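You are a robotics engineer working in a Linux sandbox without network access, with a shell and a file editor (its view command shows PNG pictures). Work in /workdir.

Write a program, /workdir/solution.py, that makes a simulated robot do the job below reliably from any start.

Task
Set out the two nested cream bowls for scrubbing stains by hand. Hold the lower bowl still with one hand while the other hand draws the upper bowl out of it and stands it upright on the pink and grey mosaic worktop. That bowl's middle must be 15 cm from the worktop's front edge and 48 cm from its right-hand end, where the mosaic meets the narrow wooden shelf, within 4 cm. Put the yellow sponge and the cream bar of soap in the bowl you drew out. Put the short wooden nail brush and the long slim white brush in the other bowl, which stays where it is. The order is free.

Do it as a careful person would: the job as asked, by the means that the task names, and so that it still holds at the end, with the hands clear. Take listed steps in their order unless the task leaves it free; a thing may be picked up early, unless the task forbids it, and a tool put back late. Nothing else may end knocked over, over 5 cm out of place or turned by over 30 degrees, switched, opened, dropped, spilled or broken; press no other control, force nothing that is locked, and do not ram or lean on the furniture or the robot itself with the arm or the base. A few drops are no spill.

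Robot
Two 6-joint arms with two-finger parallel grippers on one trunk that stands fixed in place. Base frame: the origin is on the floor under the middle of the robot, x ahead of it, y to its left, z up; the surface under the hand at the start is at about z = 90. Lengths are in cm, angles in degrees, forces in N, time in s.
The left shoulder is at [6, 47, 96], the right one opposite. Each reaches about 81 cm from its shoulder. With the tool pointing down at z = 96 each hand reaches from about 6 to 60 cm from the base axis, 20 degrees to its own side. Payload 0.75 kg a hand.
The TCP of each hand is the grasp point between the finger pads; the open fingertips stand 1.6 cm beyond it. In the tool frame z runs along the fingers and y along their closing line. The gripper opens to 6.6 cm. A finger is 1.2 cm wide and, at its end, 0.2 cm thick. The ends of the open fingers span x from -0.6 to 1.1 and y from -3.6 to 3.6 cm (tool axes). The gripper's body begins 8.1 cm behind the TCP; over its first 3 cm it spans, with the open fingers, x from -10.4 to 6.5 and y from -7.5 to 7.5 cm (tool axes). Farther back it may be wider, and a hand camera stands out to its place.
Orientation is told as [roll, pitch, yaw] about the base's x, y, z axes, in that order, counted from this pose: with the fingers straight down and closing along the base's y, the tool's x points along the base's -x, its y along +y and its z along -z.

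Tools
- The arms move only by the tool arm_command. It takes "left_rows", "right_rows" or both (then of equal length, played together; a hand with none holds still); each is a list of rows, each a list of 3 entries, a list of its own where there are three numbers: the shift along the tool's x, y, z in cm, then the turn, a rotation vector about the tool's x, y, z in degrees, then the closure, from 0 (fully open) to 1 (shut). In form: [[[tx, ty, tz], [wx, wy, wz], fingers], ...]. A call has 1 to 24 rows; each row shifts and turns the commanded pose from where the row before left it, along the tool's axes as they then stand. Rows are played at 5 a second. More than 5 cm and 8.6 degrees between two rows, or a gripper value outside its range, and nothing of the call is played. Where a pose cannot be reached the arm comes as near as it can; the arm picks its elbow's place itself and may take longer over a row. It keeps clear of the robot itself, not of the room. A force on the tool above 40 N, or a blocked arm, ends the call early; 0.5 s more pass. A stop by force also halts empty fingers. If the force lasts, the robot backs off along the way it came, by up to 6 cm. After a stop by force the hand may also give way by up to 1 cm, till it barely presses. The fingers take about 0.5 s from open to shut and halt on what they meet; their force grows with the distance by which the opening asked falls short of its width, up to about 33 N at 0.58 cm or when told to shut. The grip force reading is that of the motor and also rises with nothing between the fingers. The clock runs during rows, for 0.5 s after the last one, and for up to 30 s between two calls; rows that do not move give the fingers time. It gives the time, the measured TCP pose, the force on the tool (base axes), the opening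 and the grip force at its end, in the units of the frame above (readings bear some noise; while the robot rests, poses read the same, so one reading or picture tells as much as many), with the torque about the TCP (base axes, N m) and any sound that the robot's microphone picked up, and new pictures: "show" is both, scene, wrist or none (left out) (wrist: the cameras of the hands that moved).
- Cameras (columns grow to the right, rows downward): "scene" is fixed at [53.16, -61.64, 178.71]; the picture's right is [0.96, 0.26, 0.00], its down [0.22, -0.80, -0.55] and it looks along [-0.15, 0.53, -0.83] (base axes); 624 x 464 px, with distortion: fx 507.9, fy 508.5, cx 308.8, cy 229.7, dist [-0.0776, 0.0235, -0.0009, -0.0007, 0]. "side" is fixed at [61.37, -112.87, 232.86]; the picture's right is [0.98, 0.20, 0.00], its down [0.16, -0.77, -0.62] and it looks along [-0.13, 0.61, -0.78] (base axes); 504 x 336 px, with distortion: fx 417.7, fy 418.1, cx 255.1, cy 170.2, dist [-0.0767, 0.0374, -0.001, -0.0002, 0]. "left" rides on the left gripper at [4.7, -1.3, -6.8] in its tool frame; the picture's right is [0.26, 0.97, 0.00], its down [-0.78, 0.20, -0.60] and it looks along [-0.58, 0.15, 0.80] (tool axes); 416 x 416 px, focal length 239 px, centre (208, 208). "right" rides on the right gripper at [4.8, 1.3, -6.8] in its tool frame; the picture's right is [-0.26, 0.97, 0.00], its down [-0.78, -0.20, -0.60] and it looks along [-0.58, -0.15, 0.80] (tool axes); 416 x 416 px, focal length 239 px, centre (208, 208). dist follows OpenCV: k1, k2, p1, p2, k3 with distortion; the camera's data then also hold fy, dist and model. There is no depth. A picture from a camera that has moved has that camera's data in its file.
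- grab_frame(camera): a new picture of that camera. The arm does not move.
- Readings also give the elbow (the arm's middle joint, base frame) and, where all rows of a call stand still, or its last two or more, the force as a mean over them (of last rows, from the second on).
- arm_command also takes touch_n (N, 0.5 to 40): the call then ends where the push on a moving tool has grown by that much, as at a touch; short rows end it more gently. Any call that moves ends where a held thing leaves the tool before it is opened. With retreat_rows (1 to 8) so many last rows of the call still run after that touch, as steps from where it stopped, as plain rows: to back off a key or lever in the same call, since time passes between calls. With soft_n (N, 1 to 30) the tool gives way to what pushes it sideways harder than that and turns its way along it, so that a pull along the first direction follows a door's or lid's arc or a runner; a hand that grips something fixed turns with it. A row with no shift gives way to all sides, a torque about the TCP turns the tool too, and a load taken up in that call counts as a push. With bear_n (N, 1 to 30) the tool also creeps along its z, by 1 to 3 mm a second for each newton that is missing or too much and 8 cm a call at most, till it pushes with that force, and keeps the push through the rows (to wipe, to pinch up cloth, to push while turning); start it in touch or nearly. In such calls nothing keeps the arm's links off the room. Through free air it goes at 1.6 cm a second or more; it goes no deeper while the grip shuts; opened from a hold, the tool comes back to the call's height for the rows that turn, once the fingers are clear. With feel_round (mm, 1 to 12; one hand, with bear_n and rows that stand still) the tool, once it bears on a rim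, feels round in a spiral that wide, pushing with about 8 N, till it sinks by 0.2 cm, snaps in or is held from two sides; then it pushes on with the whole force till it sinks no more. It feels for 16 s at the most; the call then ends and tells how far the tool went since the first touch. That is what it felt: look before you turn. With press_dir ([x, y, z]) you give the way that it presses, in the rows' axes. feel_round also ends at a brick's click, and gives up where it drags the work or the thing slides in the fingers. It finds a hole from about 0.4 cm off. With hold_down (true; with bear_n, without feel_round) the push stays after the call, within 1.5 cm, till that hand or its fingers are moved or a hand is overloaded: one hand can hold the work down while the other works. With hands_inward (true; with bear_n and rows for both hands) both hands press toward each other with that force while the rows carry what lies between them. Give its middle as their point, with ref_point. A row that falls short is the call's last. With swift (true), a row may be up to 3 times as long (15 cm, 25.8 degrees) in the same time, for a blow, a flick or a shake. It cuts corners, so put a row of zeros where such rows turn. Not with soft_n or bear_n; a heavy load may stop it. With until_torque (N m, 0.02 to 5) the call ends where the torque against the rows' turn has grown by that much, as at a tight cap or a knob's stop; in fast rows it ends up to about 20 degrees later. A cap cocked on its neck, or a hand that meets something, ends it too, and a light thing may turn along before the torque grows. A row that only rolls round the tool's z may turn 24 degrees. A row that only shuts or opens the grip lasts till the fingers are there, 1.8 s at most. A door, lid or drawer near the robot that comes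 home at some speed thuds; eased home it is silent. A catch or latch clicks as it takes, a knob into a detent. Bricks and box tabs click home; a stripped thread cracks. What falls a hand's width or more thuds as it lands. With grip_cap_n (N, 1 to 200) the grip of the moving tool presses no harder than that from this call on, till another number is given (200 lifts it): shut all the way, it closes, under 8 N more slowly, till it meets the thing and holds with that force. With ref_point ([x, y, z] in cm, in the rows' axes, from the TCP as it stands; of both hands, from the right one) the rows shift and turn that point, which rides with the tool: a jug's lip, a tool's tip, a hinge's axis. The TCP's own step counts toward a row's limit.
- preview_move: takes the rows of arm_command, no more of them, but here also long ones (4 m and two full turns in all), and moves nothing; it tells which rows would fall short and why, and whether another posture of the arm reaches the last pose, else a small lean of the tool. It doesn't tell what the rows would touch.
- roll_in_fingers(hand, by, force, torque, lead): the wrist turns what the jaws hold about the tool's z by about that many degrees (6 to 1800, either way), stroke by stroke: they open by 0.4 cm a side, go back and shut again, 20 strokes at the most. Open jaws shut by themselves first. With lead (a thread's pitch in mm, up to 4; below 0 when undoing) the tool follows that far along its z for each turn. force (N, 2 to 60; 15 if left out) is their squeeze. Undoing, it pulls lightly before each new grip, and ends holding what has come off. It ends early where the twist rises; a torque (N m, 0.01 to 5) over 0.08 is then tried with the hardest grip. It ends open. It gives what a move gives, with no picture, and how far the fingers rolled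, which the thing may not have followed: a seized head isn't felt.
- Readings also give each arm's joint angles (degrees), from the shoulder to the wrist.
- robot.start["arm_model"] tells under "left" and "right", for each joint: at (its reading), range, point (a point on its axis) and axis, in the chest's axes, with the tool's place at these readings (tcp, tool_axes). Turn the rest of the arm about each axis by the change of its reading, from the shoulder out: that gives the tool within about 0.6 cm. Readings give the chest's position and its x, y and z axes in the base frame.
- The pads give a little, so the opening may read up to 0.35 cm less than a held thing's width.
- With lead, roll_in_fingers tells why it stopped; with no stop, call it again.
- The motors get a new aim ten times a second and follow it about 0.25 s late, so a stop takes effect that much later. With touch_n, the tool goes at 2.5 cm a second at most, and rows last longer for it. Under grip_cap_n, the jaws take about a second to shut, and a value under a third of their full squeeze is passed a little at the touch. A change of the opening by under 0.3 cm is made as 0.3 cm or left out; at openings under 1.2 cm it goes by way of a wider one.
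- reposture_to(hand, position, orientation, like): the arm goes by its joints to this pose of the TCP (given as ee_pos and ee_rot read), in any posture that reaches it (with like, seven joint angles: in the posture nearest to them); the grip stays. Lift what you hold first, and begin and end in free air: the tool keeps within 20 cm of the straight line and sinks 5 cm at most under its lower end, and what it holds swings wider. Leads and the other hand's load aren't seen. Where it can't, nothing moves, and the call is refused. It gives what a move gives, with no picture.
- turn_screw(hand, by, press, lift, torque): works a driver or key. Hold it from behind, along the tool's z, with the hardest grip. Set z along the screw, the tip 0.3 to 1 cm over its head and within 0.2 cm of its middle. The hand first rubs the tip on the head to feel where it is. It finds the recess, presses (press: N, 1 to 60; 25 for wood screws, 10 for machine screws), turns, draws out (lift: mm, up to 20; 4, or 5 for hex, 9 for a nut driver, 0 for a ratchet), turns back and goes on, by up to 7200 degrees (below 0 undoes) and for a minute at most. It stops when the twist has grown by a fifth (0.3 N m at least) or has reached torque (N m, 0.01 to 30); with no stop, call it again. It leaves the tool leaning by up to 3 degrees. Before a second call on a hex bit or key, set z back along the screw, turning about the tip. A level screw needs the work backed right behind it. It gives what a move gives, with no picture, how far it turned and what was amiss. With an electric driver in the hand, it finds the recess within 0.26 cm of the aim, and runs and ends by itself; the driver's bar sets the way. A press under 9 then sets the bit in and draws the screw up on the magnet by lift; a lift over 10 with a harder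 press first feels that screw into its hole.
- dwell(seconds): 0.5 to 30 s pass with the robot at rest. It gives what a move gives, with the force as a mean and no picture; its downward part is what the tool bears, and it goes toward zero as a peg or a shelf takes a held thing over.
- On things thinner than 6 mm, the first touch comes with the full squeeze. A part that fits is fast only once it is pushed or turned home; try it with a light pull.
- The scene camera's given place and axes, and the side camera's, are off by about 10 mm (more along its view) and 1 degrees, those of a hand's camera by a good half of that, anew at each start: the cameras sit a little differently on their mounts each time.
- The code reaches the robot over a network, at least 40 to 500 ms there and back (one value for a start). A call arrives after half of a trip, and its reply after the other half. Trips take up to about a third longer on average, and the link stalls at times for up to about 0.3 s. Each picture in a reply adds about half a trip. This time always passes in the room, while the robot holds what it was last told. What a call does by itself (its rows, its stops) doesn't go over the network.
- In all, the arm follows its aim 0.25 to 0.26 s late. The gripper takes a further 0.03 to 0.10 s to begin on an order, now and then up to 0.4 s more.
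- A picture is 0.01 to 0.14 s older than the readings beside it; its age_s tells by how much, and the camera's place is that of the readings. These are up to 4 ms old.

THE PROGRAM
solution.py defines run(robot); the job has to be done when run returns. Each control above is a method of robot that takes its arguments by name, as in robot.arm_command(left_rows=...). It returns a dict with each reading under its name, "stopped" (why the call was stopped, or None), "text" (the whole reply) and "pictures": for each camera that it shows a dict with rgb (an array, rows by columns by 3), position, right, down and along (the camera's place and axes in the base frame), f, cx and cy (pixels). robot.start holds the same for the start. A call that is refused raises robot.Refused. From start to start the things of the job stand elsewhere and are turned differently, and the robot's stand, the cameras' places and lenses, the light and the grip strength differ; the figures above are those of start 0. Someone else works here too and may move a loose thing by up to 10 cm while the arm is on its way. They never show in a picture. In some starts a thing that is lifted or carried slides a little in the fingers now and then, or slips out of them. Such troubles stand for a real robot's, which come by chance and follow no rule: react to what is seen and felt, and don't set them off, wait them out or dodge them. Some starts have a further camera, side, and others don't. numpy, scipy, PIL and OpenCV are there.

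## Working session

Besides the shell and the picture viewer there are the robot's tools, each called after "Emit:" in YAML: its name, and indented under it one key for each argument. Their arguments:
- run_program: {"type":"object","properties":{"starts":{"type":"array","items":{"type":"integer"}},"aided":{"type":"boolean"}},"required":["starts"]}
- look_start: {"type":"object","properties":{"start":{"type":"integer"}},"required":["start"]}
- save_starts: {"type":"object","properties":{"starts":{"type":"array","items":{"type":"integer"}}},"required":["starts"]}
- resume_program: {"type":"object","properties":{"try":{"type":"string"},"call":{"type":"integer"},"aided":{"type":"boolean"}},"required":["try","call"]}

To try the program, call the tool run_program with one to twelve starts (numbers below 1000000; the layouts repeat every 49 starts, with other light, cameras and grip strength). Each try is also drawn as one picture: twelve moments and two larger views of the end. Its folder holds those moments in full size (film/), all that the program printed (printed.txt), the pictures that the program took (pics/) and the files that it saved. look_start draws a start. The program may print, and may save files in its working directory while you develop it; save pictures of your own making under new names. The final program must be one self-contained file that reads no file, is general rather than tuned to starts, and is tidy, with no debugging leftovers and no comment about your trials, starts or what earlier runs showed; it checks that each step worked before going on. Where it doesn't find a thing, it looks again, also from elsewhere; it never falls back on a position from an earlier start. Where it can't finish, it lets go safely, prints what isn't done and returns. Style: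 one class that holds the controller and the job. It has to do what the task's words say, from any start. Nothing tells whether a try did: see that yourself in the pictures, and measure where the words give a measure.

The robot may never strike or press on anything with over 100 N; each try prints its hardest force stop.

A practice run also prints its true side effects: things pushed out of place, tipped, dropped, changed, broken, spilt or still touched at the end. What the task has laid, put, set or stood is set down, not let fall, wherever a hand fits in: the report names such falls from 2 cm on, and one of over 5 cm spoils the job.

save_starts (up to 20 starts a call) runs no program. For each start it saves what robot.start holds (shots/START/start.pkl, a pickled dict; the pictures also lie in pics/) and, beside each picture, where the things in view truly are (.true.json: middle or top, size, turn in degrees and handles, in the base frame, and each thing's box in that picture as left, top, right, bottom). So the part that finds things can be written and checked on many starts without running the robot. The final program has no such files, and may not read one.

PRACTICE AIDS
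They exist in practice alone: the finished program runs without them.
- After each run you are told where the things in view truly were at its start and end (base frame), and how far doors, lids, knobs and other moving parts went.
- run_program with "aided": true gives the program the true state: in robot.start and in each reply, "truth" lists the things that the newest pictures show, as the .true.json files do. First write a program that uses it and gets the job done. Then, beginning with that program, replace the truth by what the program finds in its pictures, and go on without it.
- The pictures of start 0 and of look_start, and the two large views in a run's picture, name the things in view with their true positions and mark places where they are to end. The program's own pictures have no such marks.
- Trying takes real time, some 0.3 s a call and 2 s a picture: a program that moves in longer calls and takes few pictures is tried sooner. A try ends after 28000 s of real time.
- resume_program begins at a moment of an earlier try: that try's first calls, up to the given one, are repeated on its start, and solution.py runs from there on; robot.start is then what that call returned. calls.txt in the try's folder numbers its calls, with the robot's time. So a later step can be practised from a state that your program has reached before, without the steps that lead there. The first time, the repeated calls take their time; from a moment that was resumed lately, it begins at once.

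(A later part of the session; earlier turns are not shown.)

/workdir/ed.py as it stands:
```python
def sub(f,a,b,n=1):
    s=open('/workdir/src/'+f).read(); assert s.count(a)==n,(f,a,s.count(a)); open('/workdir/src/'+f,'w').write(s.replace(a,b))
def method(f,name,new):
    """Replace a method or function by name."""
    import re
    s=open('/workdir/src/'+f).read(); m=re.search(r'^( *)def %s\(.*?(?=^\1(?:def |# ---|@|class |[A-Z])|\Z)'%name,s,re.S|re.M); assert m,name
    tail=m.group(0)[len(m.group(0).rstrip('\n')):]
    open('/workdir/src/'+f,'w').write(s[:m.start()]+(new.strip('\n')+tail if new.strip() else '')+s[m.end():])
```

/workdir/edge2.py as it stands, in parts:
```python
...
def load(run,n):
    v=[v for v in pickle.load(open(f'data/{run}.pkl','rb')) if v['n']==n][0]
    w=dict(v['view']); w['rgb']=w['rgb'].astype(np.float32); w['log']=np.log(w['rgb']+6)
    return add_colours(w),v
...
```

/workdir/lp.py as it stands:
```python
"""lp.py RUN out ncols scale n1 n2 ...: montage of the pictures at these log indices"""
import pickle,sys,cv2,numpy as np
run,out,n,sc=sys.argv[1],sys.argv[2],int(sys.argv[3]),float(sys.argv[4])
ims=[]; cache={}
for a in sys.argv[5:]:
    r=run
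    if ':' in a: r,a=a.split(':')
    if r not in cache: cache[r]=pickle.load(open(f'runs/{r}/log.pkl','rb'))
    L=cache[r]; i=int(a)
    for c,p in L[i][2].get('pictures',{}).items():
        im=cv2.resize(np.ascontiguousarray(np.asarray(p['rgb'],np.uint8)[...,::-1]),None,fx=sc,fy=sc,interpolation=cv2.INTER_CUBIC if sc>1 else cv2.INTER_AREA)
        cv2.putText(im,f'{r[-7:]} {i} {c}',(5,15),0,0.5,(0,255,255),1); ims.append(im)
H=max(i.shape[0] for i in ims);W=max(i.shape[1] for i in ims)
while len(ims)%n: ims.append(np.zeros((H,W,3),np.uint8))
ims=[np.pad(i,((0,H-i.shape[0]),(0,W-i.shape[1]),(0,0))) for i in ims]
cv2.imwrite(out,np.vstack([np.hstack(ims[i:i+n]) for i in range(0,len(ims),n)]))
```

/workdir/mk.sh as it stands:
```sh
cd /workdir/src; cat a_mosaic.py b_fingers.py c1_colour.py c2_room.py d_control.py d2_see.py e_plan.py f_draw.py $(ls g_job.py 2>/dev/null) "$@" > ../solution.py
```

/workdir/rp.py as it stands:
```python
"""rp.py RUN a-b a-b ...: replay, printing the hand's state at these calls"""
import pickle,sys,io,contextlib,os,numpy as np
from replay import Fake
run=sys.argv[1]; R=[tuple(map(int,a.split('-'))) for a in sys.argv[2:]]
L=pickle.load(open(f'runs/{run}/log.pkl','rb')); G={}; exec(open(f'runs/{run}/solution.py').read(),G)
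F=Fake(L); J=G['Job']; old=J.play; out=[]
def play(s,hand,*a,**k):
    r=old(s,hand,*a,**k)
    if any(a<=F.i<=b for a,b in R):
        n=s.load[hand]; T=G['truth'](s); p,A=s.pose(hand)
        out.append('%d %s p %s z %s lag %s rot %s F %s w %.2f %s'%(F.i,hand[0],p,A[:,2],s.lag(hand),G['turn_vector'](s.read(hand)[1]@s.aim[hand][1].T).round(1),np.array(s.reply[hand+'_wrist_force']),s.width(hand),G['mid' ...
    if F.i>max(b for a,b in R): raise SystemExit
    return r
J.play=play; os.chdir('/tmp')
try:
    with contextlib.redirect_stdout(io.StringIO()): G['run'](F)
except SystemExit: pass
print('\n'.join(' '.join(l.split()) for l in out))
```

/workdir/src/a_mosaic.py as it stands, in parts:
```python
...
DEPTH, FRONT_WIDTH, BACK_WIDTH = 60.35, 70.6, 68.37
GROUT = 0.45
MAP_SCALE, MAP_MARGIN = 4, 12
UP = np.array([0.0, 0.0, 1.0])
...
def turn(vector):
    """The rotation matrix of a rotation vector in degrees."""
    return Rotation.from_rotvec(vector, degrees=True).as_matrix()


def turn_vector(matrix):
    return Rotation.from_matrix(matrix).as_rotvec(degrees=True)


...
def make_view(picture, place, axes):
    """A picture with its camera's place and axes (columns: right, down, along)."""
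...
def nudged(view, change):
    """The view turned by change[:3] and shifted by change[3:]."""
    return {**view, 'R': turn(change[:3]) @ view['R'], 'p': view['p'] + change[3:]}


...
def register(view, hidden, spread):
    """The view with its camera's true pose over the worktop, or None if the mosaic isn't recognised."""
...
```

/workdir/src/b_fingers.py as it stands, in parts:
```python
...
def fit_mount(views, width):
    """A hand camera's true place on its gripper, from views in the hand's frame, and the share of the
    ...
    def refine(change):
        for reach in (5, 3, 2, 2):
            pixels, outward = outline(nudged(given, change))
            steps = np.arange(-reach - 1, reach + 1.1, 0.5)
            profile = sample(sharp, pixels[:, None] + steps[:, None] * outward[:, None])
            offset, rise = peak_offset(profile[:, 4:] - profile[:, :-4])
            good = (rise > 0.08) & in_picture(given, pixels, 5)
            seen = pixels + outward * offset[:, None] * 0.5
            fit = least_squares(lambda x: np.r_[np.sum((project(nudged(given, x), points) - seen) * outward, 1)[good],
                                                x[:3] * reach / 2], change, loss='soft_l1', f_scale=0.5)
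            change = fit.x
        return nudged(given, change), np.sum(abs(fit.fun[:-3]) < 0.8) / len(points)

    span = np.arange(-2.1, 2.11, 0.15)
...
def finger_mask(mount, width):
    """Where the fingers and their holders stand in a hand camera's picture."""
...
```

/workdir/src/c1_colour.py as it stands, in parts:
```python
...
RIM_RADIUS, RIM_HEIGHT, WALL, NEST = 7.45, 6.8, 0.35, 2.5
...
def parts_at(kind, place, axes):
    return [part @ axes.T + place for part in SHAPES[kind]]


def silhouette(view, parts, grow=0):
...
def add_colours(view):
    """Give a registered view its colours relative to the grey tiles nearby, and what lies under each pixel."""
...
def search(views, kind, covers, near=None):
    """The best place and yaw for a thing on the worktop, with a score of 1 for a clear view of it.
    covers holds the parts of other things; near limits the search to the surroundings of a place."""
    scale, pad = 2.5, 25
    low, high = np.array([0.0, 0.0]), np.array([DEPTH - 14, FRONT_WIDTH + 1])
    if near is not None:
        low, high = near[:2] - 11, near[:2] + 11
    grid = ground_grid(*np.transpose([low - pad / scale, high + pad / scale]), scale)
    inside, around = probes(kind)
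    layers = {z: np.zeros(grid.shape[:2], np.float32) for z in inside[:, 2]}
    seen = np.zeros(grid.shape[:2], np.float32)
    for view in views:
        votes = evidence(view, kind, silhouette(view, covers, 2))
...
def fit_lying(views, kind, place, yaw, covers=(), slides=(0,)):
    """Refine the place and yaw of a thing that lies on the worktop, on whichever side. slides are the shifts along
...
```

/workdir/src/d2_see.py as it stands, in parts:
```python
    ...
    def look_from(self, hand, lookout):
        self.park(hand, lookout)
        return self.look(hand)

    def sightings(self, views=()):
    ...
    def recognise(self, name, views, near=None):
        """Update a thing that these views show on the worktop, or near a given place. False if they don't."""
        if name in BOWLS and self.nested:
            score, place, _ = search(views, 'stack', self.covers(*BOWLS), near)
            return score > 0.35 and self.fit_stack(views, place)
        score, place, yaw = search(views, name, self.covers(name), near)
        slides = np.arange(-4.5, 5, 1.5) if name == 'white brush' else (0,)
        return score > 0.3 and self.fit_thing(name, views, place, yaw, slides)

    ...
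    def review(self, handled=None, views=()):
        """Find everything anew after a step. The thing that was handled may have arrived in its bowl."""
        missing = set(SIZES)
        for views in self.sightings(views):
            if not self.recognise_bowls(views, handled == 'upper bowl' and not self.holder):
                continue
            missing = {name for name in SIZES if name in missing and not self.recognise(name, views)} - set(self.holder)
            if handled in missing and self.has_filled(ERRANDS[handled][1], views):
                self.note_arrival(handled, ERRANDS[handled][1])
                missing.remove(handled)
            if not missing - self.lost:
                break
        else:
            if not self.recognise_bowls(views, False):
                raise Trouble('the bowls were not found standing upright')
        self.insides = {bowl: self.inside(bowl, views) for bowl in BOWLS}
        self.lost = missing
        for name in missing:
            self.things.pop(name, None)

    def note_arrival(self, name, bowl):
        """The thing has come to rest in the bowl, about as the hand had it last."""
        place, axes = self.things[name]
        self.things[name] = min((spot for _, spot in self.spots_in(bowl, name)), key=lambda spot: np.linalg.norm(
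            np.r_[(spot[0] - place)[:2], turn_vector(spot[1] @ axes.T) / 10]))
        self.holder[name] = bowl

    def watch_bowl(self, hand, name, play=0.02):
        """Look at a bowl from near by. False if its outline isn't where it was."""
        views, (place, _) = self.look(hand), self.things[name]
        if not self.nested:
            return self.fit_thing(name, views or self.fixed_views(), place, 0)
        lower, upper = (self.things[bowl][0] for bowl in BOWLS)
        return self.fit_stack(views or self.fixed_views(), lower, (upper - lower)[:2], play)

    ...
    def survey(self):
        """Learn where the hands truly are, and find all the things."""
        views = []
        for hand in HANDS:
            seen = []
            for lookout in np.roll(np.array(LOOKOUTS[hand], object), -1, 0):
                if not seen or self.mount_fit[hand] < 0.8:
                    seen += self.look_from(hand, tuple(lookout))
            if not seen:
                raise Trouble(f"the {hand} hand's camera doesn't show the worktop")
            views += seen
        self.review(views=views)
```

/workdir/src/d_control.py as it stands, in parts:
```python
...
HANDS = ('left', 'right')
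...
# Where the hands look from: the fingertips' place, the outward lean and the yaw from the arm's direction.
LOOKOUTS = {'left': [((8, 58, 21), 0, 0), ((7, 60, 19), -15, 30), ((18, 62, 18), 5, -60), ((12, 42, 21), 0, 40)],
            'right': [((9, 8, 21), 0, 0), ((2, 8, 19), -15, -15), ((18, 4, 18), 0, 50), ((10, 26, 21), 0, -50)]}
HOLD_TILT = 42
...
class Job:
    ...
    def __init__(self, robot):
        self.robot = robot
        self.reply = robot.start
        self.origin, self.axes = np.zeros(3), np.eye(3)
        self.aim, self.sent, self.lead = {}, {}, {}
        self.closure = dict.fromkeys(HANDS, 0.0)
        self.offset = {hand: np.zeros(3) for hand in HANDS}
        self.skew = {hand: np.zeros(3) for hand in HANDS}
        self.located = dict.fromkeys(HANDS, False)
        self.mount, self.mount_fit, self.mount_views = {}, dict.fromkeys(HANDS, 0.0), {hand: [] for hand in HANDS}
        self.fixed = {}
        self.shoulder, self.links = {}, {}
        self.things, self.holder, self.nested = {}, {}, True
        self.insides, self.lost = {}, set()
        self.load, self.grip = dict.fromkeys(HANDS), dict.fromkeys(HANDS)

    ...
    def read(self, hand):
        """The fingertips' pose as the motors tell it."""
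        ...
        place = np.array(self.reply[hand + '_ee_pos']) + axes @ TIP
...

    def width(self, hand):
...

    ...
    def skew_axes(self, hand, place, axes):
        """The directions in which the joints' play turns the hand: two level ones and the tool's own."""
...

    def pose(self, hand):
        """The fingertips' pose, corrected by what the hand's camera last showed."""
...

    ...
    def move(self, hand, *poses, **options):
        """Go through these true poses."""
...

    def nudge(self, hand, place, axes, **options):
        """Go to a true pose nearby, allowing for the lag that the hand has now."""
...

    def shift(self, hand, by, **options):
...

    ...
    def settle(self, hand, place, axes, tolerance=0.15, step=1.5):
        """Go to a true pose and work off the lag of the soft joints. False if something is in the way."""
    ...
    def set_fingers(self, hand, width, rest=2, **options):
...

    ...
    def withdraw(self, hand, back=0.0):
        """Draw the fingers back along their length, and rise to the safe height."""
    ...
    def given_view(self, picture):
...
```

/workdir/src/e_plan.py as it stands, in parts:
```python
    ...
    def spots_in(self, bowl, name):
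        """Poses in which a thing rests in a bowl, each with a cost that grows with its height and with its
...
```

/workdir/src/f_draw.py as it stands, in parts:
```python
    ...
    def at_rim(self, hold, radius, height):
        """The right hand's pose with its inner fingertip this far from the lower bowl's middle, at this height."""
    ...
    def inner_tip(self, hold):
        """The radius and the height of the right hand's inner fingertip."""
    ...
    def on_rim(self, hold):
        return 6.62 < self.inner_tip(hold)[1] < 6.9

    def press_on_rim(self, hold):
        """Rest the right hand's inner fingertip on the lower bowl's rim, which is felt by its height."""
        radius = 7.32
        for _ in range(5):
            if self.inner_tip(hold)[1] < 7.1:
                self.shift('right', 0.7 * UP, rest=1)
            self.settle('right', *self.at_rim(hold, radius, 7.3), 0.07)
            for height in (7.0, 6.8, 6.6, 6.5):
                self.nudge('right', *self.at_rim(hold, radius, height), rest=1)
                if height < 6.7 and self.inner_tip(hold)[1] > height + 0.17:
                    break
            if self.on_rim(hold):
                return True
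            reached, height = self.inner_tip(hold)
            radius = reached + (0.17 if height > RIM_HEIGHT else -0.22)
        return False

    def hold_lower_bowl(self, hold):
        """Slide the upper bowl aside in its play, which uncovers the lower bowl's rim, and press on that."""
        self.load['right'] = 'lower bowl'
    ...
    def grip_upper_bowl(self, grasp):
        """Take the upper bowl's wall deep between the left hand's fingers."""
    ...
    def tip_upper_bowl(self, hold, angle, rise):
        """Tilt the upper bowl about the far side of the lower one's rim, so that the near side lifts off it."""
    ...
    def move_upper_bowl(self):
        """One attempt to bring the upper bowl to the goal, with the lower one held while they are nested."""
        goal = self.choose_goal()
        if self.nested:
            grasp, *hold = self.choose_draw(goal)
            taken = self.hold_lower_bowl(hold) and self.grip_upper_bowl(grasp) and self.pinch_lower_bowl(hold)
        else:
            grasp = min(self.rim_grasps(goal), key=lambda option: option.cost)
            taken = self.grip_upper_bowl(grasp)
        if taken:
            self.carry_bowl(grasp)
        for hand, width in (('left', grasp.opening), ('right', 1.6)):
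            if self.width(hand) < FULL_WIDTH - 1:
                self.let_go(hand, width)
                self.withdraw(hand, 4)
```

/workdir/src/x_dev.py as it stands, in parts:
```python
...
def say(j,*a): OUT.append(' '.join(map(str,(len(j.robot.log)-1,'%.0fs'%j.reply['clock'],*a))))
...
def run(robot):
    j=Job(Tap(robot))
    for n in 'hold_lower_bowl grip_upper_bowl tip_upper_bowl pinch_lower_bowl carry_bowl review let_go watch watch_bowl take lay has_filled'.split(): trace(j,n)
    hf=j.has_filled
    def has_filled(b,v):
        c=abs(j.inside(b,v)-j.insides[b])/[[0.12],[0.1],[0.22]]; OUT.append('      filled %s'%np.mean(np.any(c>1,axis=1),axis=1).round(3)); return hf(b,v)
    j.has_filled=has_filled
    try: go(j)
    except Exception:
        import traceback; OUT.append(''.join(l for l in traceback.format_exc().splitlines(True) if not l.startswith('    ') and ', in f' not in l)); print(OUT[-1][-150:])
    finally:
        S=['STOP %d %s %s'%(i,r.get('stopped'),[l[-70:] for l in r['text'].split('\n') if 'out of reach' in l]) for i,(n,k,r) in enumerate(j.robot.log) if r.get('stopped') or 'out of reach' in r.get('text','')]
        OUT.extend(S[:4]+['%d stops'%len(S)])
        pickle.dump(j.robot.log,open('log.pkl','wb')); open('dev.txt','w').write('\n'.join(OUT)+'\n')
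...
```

```bash
cd /workdir && cat > wb3.py <<'EOF'
"""wb3.py: white brush, true and false candidates"""
import pickle,sys,glob,numpy as np,cv2,time
np.set_printoptions(precision=2,suppress=True,linewidth=220)
for f in('a_mosaic','b_fingers','c1_colour'): exec(open(f'src/{f}.py').read())
def full(v):
    w=dict(v); w['rgb']=v['rgb'].astype(np.float32); w['log']=np.log(w['rgb']+6); return add_colours(w)
def cases(pat,name):
    for f in sorted(glob.glob(f'data/rec_{pat}.pkl')):
        for c in pickle.load(open(f,'rb')):
            if c['name']==name: yield c
def covers(c,name): return [p for k,pose in c['things'].items() if k!=name for p in parts_at(k,*pose)]
if __name__=='__main__':
  seen={}
  for c in cases(sys.argv[1],'white brush'):
    t,y,tilt=c['T']['white brush']; inb=t[2]>2.5
    key=(c['run'],inb,c['how'],len(c['views']),'upper bowl' in c['things'] and c['nested']); seen[key]=seen.get(key,0)+1
    if seen[key]>(1 if c['how']=='recognise' else 2): continue
    V=[full(v) for v in c['views']]; cov=covers(c,'white brush'); t0=time.time()
    if c['how']=='recognise': s,p,yw=search(V,'white brush',cov); sl=np.arange(-4.5,5,1.5)
    else: s,p,yw,sl=0,*c['args'][:2],(0,)
    p2,y2,sh=fit_lying(V,'white brush',p,yw,cov,sl)
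    print(c['run'],c['n'],c['how'][:3],len(V),'IN' if inb else '  ','s %.2f fit %.2f'%(s,sh),p2[:2] if inb else ((p2-t)@turn(UP*y))[:2],'%.0f'%((y2-y*(not inb)+180)%360-180),'%.1fs'%(time.time()-t0),flush=True)
EOF
(python wb3.py '018*' > /tmp/a1 2>&1 &) ; python wb3.py '019*'; cat /tmp/a1
```

```text
019_start14 12 rec 5    s 0.58 fit 0.63 [0.09 0.44] -2 1.3s
019_start14 81 rec 3    s 0.49 fit 0.76 [0.03 0.44] -2 0.7s
019_start2 10 rec 6    s 0.72 fit 0.75 [0.09 0.14] -1 1.5s
019_start2 85 rec 4    s 0.56 fit 0.68 [0.04 0.11] -1 1.1s
019_start2 218 rec 4    s 0.56 fit 0.66 [0.05 0.15] -1 1.1s
019_start2 311 fit 1    s 0.00 fit 0.76 [-0.01  0.09] -1 0.1s
019_start2 313 fit 1    s 0.00 fit 0.92 [-0.04  0.06] -2 0.1s
019_start2 338 rec 4 IN s 0.43 fit 0.39 [48.61 65.89] -40 3.7s
019_start27 12 rec 7    s 0.81 fit 0.72 [0.23 0.09] -1 1.7s
019_start27 73 rec 4    s 0.65 fit 0.70 [0.25 0.06] 0 1.0s
019_start27 176 fit 1    s 0.00 fit 0.73 [1.02 0.1 ] -0 0.1s
019_start27 180 fit 1    s 0.00 fit 0.67 [0.61 0.09] -1 0.1s
019_start27 205 rec 4 IN s 0.31 fit 0.40 [49.66 65.77] 158 3.8s
019_start27 219 rec 6 IN s 0.36 fit 0.39 [49.6  66.06] -20 5.5s
019_start27 225 rec 8 IN s 0.41 fit 0.38 [48.92 66.24] 159 6.6s
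019_start27 231 rec 10 IN s 0.44 fit 0.34 [48.92 66.38] 160 8.3s
019_start28 12 rec 7    s 1.08 fit 0.70 [0.45 0.29] -1 1.5s
019_start28 72 rec 4    s 0.87 fit 0.67 [0.2 0.3] -1 1.0s
019_start28 192 fit 1    s 0.00 fit 0.69 [0.45 0.31] -1 0.1s
019_start28 195 fit 1    s 0.00 fit 0.76 [0.77 0.3 ] -0 0.1s
019_start28 221 rec 4 IN s 0.27 fit 0.53 [48.51 67.07] 128 3.1s
019_start3 10 rec 6    s 0.95 fit 0.68 [-0.05  0.33] -1 1.3s
019_start3 74 rec 4    s 0.73 fit 0.69 [-0.05  0.36] -1 1.0s
019_start3 171 fit 1    s 0.00 fit 0.70 [0.05 0.3 ] -1 0.1s
019_start3 174 fit 1    s 0.00 fit 0.66 [0.06 0.3 ] -1 0.1s
019_start3 203 rec 4 IN s 0.41 fit 0.40 [49.42 65.84] 148 3.5s
019_start7 10 rec 6    s 0.55 fit 0.67 [1.61 0.  ] -0 1.3s
019_start7 64 rec 4    s 0.51 fit 0.67 [1.66 0.01] -0 1.0s
019_start7 162 fit 1    s 0.00 fit 0.82 [0.84 0.01] -1 0.1s
019_start7 167 fit 2    s 0.00 fit 0.93 [ 0.81 -0.02] -1 0.1s
019_start7 194 rec 4 IN s 0.24 fit 0.37 [26.68 45.39] -9 3.6s
018_start1 16 rec 9    s 1.25 fit 0.66 [-0.02  0.3 ] -1 2.5s
018_start1 87 rec 4    s 1.00 fit 0.66 [0.17 0.31] -1 1.2s
018_start1 217 rec 10    s 1.13 fit 0.65 [-0.   0.3] -1 2.5s
018_start1 219 fit 1    s 0.00 fit 0.74 [-0.    0.29] -1 0.1s
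018_start1 221 fit 1    s 0.00 fit 0.86 [-0.02  0.25] -2 0.1s
018_start1 267 rec 10 IN s 0.45 fit 0.41 [49.89 66.08] 155 8.1s
018_start2 10 rec 6    s 0.72 fit 0.73 [0.08 0.14] -1 1.7s
018_start2 72 rec 4    s 0.56 fit 0.68 [0.04 0.13] -1 1.1s
018_start5 12 rec 7    s 1.05 fit 0.75 [-0.03  0.33] -2 1.7s
018_start5 84 rec 4    s 0.77 fit 0.74 [-0.04  0.39] -2 1.2s
018_start5 185 rec 6    s 0.95 fit 0.80 [-0.02  0.4 ] -2 1.3s
018_start5 223 fit 1    s 0.00 fit 0.73 [0.16 0.26] -1 0.1s
018_start5 226 fit 1    s 0.00 fit 0.81 [-0.15  0.22] -1 0.1s
018_start5 260 rec 6 IN s 0.41 fit 0.41 [47.15 66.08] 135 5.4s
018_start6 12 rec 7    s 1.05 fit 0.79 [0.03 0.02] -1 1.7s
018_start6 66 rec 4    s 0.84 fit 0.79 [0.06 0.01] -1 1.1s
018_start6 84 rec 6    s 1.02 fit 0.80 [0.06 0.  ] -1 1.4s
018_start6 190 fit 1    s 0.00 fit 0.75 [0.23 0.02] -0 0.1s
018_start6 193 fit 1    s 0.00 fit 0.82 [0.7  0.02] -0 0.1s
018_start6 223 rec 6 IN s 0.16 fit 0.41 [27.05 32.08] -172 4.9s
```

```bash
cd /workdir && python rp.py 019_start27 186-199; python - <<'EOF'
import pickle,numpy as np
L=pickle.load(open('/workdir/runs/019_start27/log.pkl','rb'))
print([(i,k.get('camera')) for i,(n,k,r) in enumerate(L) if n=='grab_frame' and 150<i<226])
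for i in range(186,201):
    print(i,[(t['name'][:5],np.round(np.array(t['centre'])-[28,-30,90],1).tolist(),t.get('yaw'),t.get('tilt')) for t in L[i][2].get('truth',[]) if 'brush' in t['name']])
EOF
ls runs/019_start27/film
```

```text
186 r p [14.09 24.21 12.91] z [ 0.06 0.21 -0.98] lag [ 0.06 -0.09 -0.32] rot [-0.5 -0.1 -0.1] F [-18.2 -21.7 -12.7] w 1.07 [14.36 26.5 12.97]
188 r p [14.02 24.15 12.9 ] z [ 0.06 0.2 -0.98] lag [ 0.08 -0.16 -0.33] rot [-1. -0.3 -0.3] F [-10.6 -12. -5.1] w 1.07 [14.3 26.43 12.94]
189 r p [14.23 24.84 10.01] z [ 0.06 0.21 -0.98] lag [ 0.09 -0.19 0.02] rot [-0.6 -0.2 0. ] F [5.5 4.7 9. ] w 1.11 [14.49 27.13 10.07]
190 r p [14.23 25.22 9.17] z [ 0.06 0.21 -0.98] lag [ 0.14 -0.18 -0.03] rot [-0.8 -0.4 0.1] F [5.9 4.9 8.4] w 1.07 [14.49 27.51 9.24]
191 r p [14.25 25.39 8.52] z [ 0.06 0.21 -0.98] lag [ 0.12 -0.18 0.1 ] rot [-0.8 -0.4 0.1] F [5.4 4.6 8.2] w 1.07 [14.51 27.68 8.59]
192 r p [14.24 25.46 7.98] z [ 0.06 0.21 -0.98] lag [ 0.09 -0.19 -0.05] rot [-0.8 -0.4 0. ] F [5.6 5.2 8.2] w 1.07 [14.51 27.75 8.05]
193 r p [14.27 25.55 7.63] z [ 0.06 0.21 -0.98] lag [ 0.11 -0.19 -0.01] rot [-0.9 -0.4 0. ] F [2.5 1.9 6.4] w 1.07 [14.54 27.83 7.7 ]
194 r p [14.27 25.64 7.13] z [ 0.06 0.21 -0.98] lag [ 0.09 -0.19 -0.12] rot [-0.8 -0.4 0. ] F [6.2 6. 7.7] w 1.07 [14.54 27.93 7.2 ]
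195 r p [14.35 25.73 6.82] z [ 0.06 0.21 -0.98] lag [ 0.15 -0.18 -0.04] rot [-0.8 -0.4 0. ] F [3.4 3.1 6.5] w 1.07 [14.62 28.02 6.89]
196 r p [14.33 25.79 6.5 ] z [ 0.06 0.21 -0.98] lag [ 0.11 -0.21 0.03] rot [-0.8 -0.4 0. ] F [4.7 5.9 8.3] w 1.07 [14.6 28.08 6.57]
197 r p [14.39 25.86 6.19] z [ 0.06 0.22 -0.97] lag [ 0.16 -0.22 0.11] rot [-0.6 -0.5 0. ] F [4.8 5.1 8.4] w 1.07 [14.66 28.15 6.27]
198 r p [14.36 25.94 5.76] z [ 0.06 0.21 -0.98] lag [ 0.13 -0.15 -0.32] rot [-1. -0.2 -0. ] F [-5.6 -7.4 -0.1] w 2.00
199 r p [13.8 24.46 12.55] z [ 0.05 0.2 -0.98] lag [-0.14 0.15 -0.68] rot [-0.8 0.2 0.4] F [ -3.7 -3.3 -10.7] w 2.00
[(152, 'right'), (170, 'left'), (172, 'right'), (173, 'scene'), (174, 'side'), (176, 'right'), (180, 'right'), (187, 'right'), (201, 'left'), (203, 'right'), (204, 'scene'), (205, 'side'), (209, 'left'), (211, 'right'), (212, 'scene'), (213, 'side'), (215, 'left'), (217, 'right'), (218, 'scene'), (219, 'side'), (221, 'left'), (223, 'right'), (224, 'scene'), (225, 'side')]
186 [('nail ', [14.6, 29.2, 3.5], -160.0, 15), ('stain', [14.6, 25.5, 13.4], -15.0, 17)]
187 [('nail ', [14.6, 29.2, 3.5], -160.0, 15), ('stain', [14.6, 25.6, 13.4], -15.0, 17)]
188 [('nail ', [14.6, 29.2, 3.5], -160.0, 15), ('stain', [14.3, 25.9, 13.4], -15.0, 17)]
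189 [('nail ', [14.6, 29.2, 3.5], -160.0, 15), ('stain', [14.5, 26.6, 10.5], -14.0, 16)]
190 [('nail ', [14.6, 29.2, 3.5], -160.0, 15), ('stain', [14.6, 27.0, 9.7], -14.0, 16)]
191 [('nail ', [14.6, 29.2, 3.5], -160.0, 15), ('stain', [14.6, 27.2, 9.1], -14.0, 16)]
192 [('nail ', [14.6, 29.2, 3.5], -160.0, 15), ('stain', [14.5, 27.2, 8.5], -14.0, 16)]
193 [('nail ', [14.6, 29.2, 3.5], -160.0, 15), ('stain', [14.6, 27.3, 8.2], -14.0, 16)]
194 [('nail ', [14.6, 29.2, 3.5], -160.0, 15), ('stain', [14.6, 27.4, 7.7], -14.0, 16)]
195 [('nail ', [14.6, 29.2, 3.5], -160.0, 15), ('stain', [14.7, 27.5, 7.4], -14.0, 16)]
196 [('nail ', [14.6, 29.2, 3.5], -160.0, 16), ('stain', [14.6, 27.6, 7.1], -14.0, 16)]
197 [('nail ', [14.6, 29.2, 3.5], -160.0, 16), ('stain', [14.7, 27.7, 6.8], -14.0, 13)]
198 [('nail ', [14.6, 29.2, 3.5], -160.0, 15), ('stain', [14.8, 27.8, 6.7], -15.0, 12)]
199 [('nail ', [14.6, 29.2, 3.5], -160.0, 15), ('stain', [14.8, 27.8, 6.7], -15.0, 12)]
200 [('nail ', [14.6, 29.2, 3.5], -160.0, 15), ('stain', [14.8, 27.8, 6.7], -15.0, 12)]
00_0s.png
01_35s.png
02_67s.png
03_111s.png
04_156s.png
05_212s.png
06_272s.png
07_357s.png
08_429s.png
09_487s.png
10_527s.png
11_565s.png
```

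```bash
cd /workdir && python lp.py 019_start27 v/c.png 3 1.3 187 201 203 209 211 215
```

```text
(no output)
```

View /workdir/v/c.png

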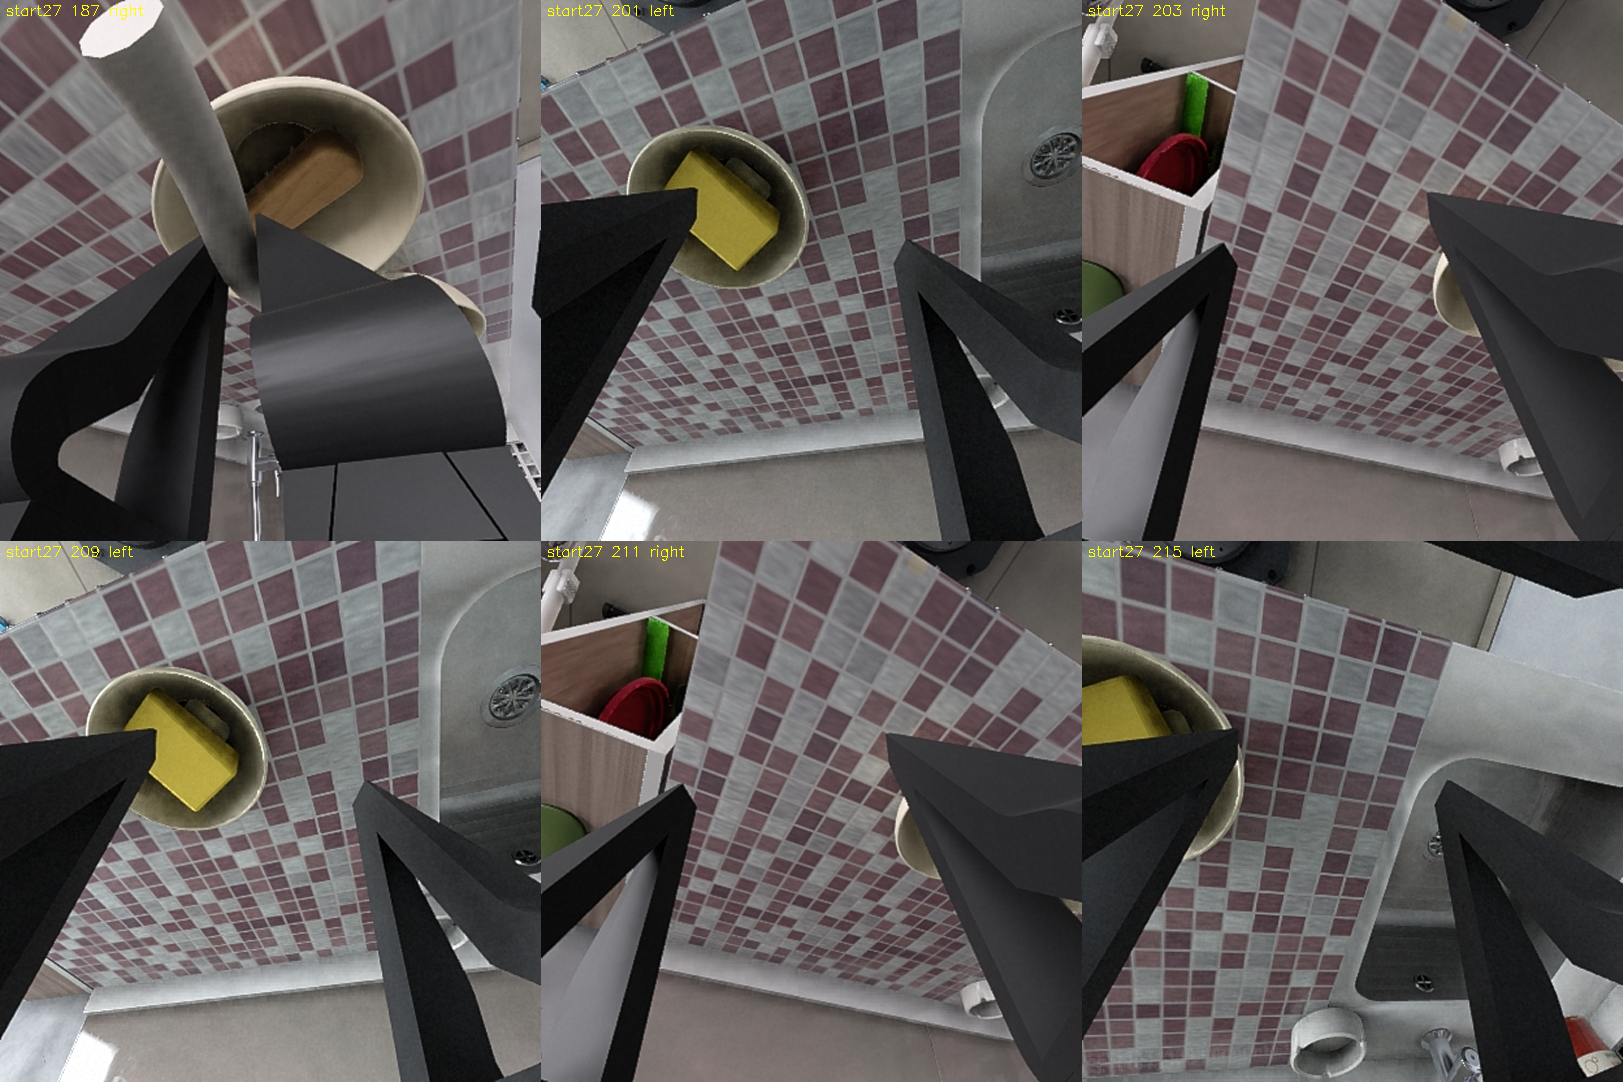

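```bash
cd /workdir && cat > /tmp/e1.py <<'EOF'
import sys; sys.path.insert(0,'/workdir')
from ed import *
sub('b_fingers.py',"        return nudged(given, change), np.sum(abs(fit.fun[:-3]) < 0.8) / len(points)\n",
"        unlikely = 0.15 * max(0, np.linalg.norm(change[3:]) - 1.3)\n        return nudged(given, change), np.sum(abs(fit.fun[:-3]) < 0.8) / len(points) - unlikely\n")
sub('d_control.py',"        self.located = dict.fromkeys(HANDS, False)\n","")
sub('d_control.py',"self.mount, self.mount_fit, self.mount_views = {}, dict.fromkeys(HANDS, 0.0), {hand: [] for hand in HANDS}",
 "self.mount, self.mount_fit = {}, dict.fromkeys(HANDS, -1.0)\n        self.mount_views = {hand: [] for hand in HANDS}")
method('d_control.py','look','''
    def learn_mount(self, hand, picture):
        """Find where the hand's camera truly sits, from the outline of the open fingers."""
        (place, axes), view = self.read(hand), self.given_view(picture)
        self.mount_views[hand].append({**view, 'p': (view['p'] - place) @ axes, 'R': axes.T @ view['R']})
        mount, fit = fit_mount(self.mount_views[hand][-3:], self.width(hand))
        if fit > self.mount_fit[hand]:
            self.mount[hand], self.mount_fit[hand] = mount, fit

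    def look(self, hand, afresh=False):
        """A list with the view of the hand's camera at its true pose, which also corrects the hand's pose.
        The list is empty if the mosaic isn't recognised. afresh doesn't rely on the earlier corrections."""
        picture = self.picture(hand)
        if afresh and self.mount_fit[hand] < 0.97 and len(self.mount_views[hand]) < 8:
            self.learn_mount(hand, picture)
        mount, (place, axes) = self.mount[hand], self.read(hand)
        guess, guess_axes = self.pose(hand)
        view = make_view(picture, guess + guess_axes @ mount['p'], guess_axes @ mount['R'])
        view['hidden'] = finger_mask(mount, self.width(hand))
        view = register(view, view['hidden'] | silhouette(view, self.covers(), 3), 9 if afresh else 4.5)
        if view is None:
            return []
        true_axes = view['R'] @ mount['R'].T
        true_place = view['p'] - true_axes @ mount['p']
        if np.linalg.norm(true_place - guess) > (4.5 if afresh else 2.0):
            return []
        self.offset[hand] = true_place - place
        self.skew[hand] = np.linalg.solve(self.skew_axes(hand, place, axes), turn_vector(true_axes @ axes.T))
        return [add_colours(view)]
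''')
sub('d2_see.py',"        return self.look(hand)\n","        return self.look(hand, afresh=True)\n")
sub('d2_see.py',"""            for lookout in np.roll(np.array(LOOKOUTS[hand], object), -1, 0):
                if not seen or self.mount_fit[hand] < 0.8:
                    seen += self.look_from(hand, tuple(lookout))
""","""            for lookout in LOOKOUTS[hand][1:]:
                if not seen or self.mount_fit[hand] < 0.85:
                    seen += self.look_from(hand, lookout)
""")
sub('d_control.py',"((12, 42, 21), 0, 40)","((12, 46, 21), 0, 40)")
sub('d_control.py',"((10, 26, 21), 0, -50)","((10, 22, 21), 0, -50)")
sub('c1_colour.py',"np.array([DEPTH - 14, FRONT_WIDTH + 1])","np.array([REACHED_DEPTH, FRONT_WIDTH + 1])")
sub('a_mosaic.py',"GROUT = 0.45\n","# Things lie in the front part, which the arms reach.\nREACHED_DEPTH = 41.0\nGROUT = 0.45\n")
sub('d2_see.py',"        return score > 0.3 and self.fit_thing","        return score > (0.45 if name in self.holder else 0.3) and self.fit_thing")
method('d2_see.py','note_arrival','''
    def note_arrival(self, name, bowl):
        """The thing has come to rest in the bowl, about as the hand had it last. It may have tipped a little."""
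        def unlike(spot):
            return np.linalg.norm(np.r_[(spot[0] - place)[:2], turn_vector(spot[1] @ axes.T) / 10])

        place, axes = self.things[name]
        place, axes = min((spot for _, spot in self.spots_in(bowl, name)), key=unlike)
        self.things[name], self.holder[name] = (place + 0.4 * UP, axes), bowl
''')
sub('f_draw.py',"return 6.62 < self.inner_tip(hold)[1] < 6.9","return 6.62 < self.inner_tip(hold)[1] < 7.05")
method('f_draw.py','press_on_rim','''
    def press_on_rim(self, hold):
        """Rest the right hand's inner fingertip on the lower bowl's rim, which is felt by its height."""
        radius = 7.28
        for _ in range(5):
            if self.inner_tip(hold)[1] < 7.1:
                self.shift('right', 0.7 * UP, rest=1)
            self.settle('right', *self.at_rim(hold, radius, 7.3), 0.07)
            for height in (7.0, 6.8, 6.6, 6.5):
                self.nudge('right', *self.at_rim(hold, radius, height), rest=1)
                if height < 6.7 and self.inner_tip(hold)[1] > height + 0.17:
                    break
            reached, height = self.inner_tip(hold)
            if self.on_rim(hold) and reached < radius + 0.17:
                return True
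            if not self.on_rim(hold):
                radius = reached + (0.17 if height > RIM_HEIGHT else -0.22)
        return self.on_rim(hold)
''')
method('f_draw.py','pinch_lower_bowl','''
    def pinch_lower_bowl(self, hold, pressed_at):
        """Ease the upper bowl up till the right hand's inner finger fits in, and take the lower rim between the
        fingers. If that fails, the upper bowl is let down again."""
        if not self.on_rim(hold):
            if not (self.watch_bowl('right', 'lower bowl', 0.1) and self.press_on_rim(hold)):
                return False
            pressed_at = self.inner_tip(hold)[0]
        start = self.pose('left')
        self.tip_upper_bowl(hold, 12, 1.3)
        # Where the bowl has given way, the finger on its rim has gone along.
        place, axes = self.things['lower bowl']
        self.things['lower bowl'] = place + min(self.inner_tip(hold)[0] - pressed_at, 0) * hold[0], axes
        for depth in (6.5, 6.2):
            if self.width('left') < 0.15:
                return False
            self.settle('right', *self.at_rim(hold, self.inner_tip(hold)[0], 7.3), 0.2)
            self.settle('right', *self.at_rim(hold, depth, 7.25), 0.2)
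            self.settle('right', *self.at_rim(hold, depth, 6.55), 0.17)
            if self.inner_tip(hold)[1] < 6.72:
                self.set_fingers('right', 0, rest=4, grip_cap_n=6)
                if 0.3 < self.width('right') < 1.2:
                    return True
                self.set_fingers('right', 1.4)
                break
        self.withdraw('right', 3)
        self.move('left', start, step=0.4)
        return False
''')
sub('f_draw.py',"""            taken = self.hold_lower_bowl(hold) and self.grip_upper_bowl(grasp) and self.pinch_lower_bowl(hold)
""","""            held, pressed_at = self.hold_lower_bowl(hold), self.inner_tip(hold)[0]
            taken = held and self.grip_upper_bowl(grasp) and self.pinch_lower_bowl(hold, pressed_at)
""")
sub('x_dev.py',"    hf=j.has_filled\n","""    lk=j.look
    def look(h,afresh=False):
        r=lk(h,afresh)
        if not r: say(j,'look',h,False)
        return r
    j.look=look
    hf=j.has_filled
""")
EOF
python /tmp/e1.py && sh mk.sh x_dev.py && grep -h filled runs/019*/dev.txt | grep -v has_ | tr -s ' ' | tr '\n' ' '
```

```text
 filled [0.23 0.29]  filled [0.92 0.42]  filled [0.59 0. ]  filled [0.32 0.23]  filled [0.89 0.36]  filled [0.29 0.71]  filled [0.29 0.32]  filled [0.9 0.61]  filled [0.45 0.21]  filled [0.34 0.12]  filled [0.27 0.12]  filled [0.81 0.18]  filled [0.52 0.8 ]  filled [0.2 0.23]  filled [0.51 0.8 ]  filled [0.24 0.5 ]  filled [0.01 0.41] 
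```

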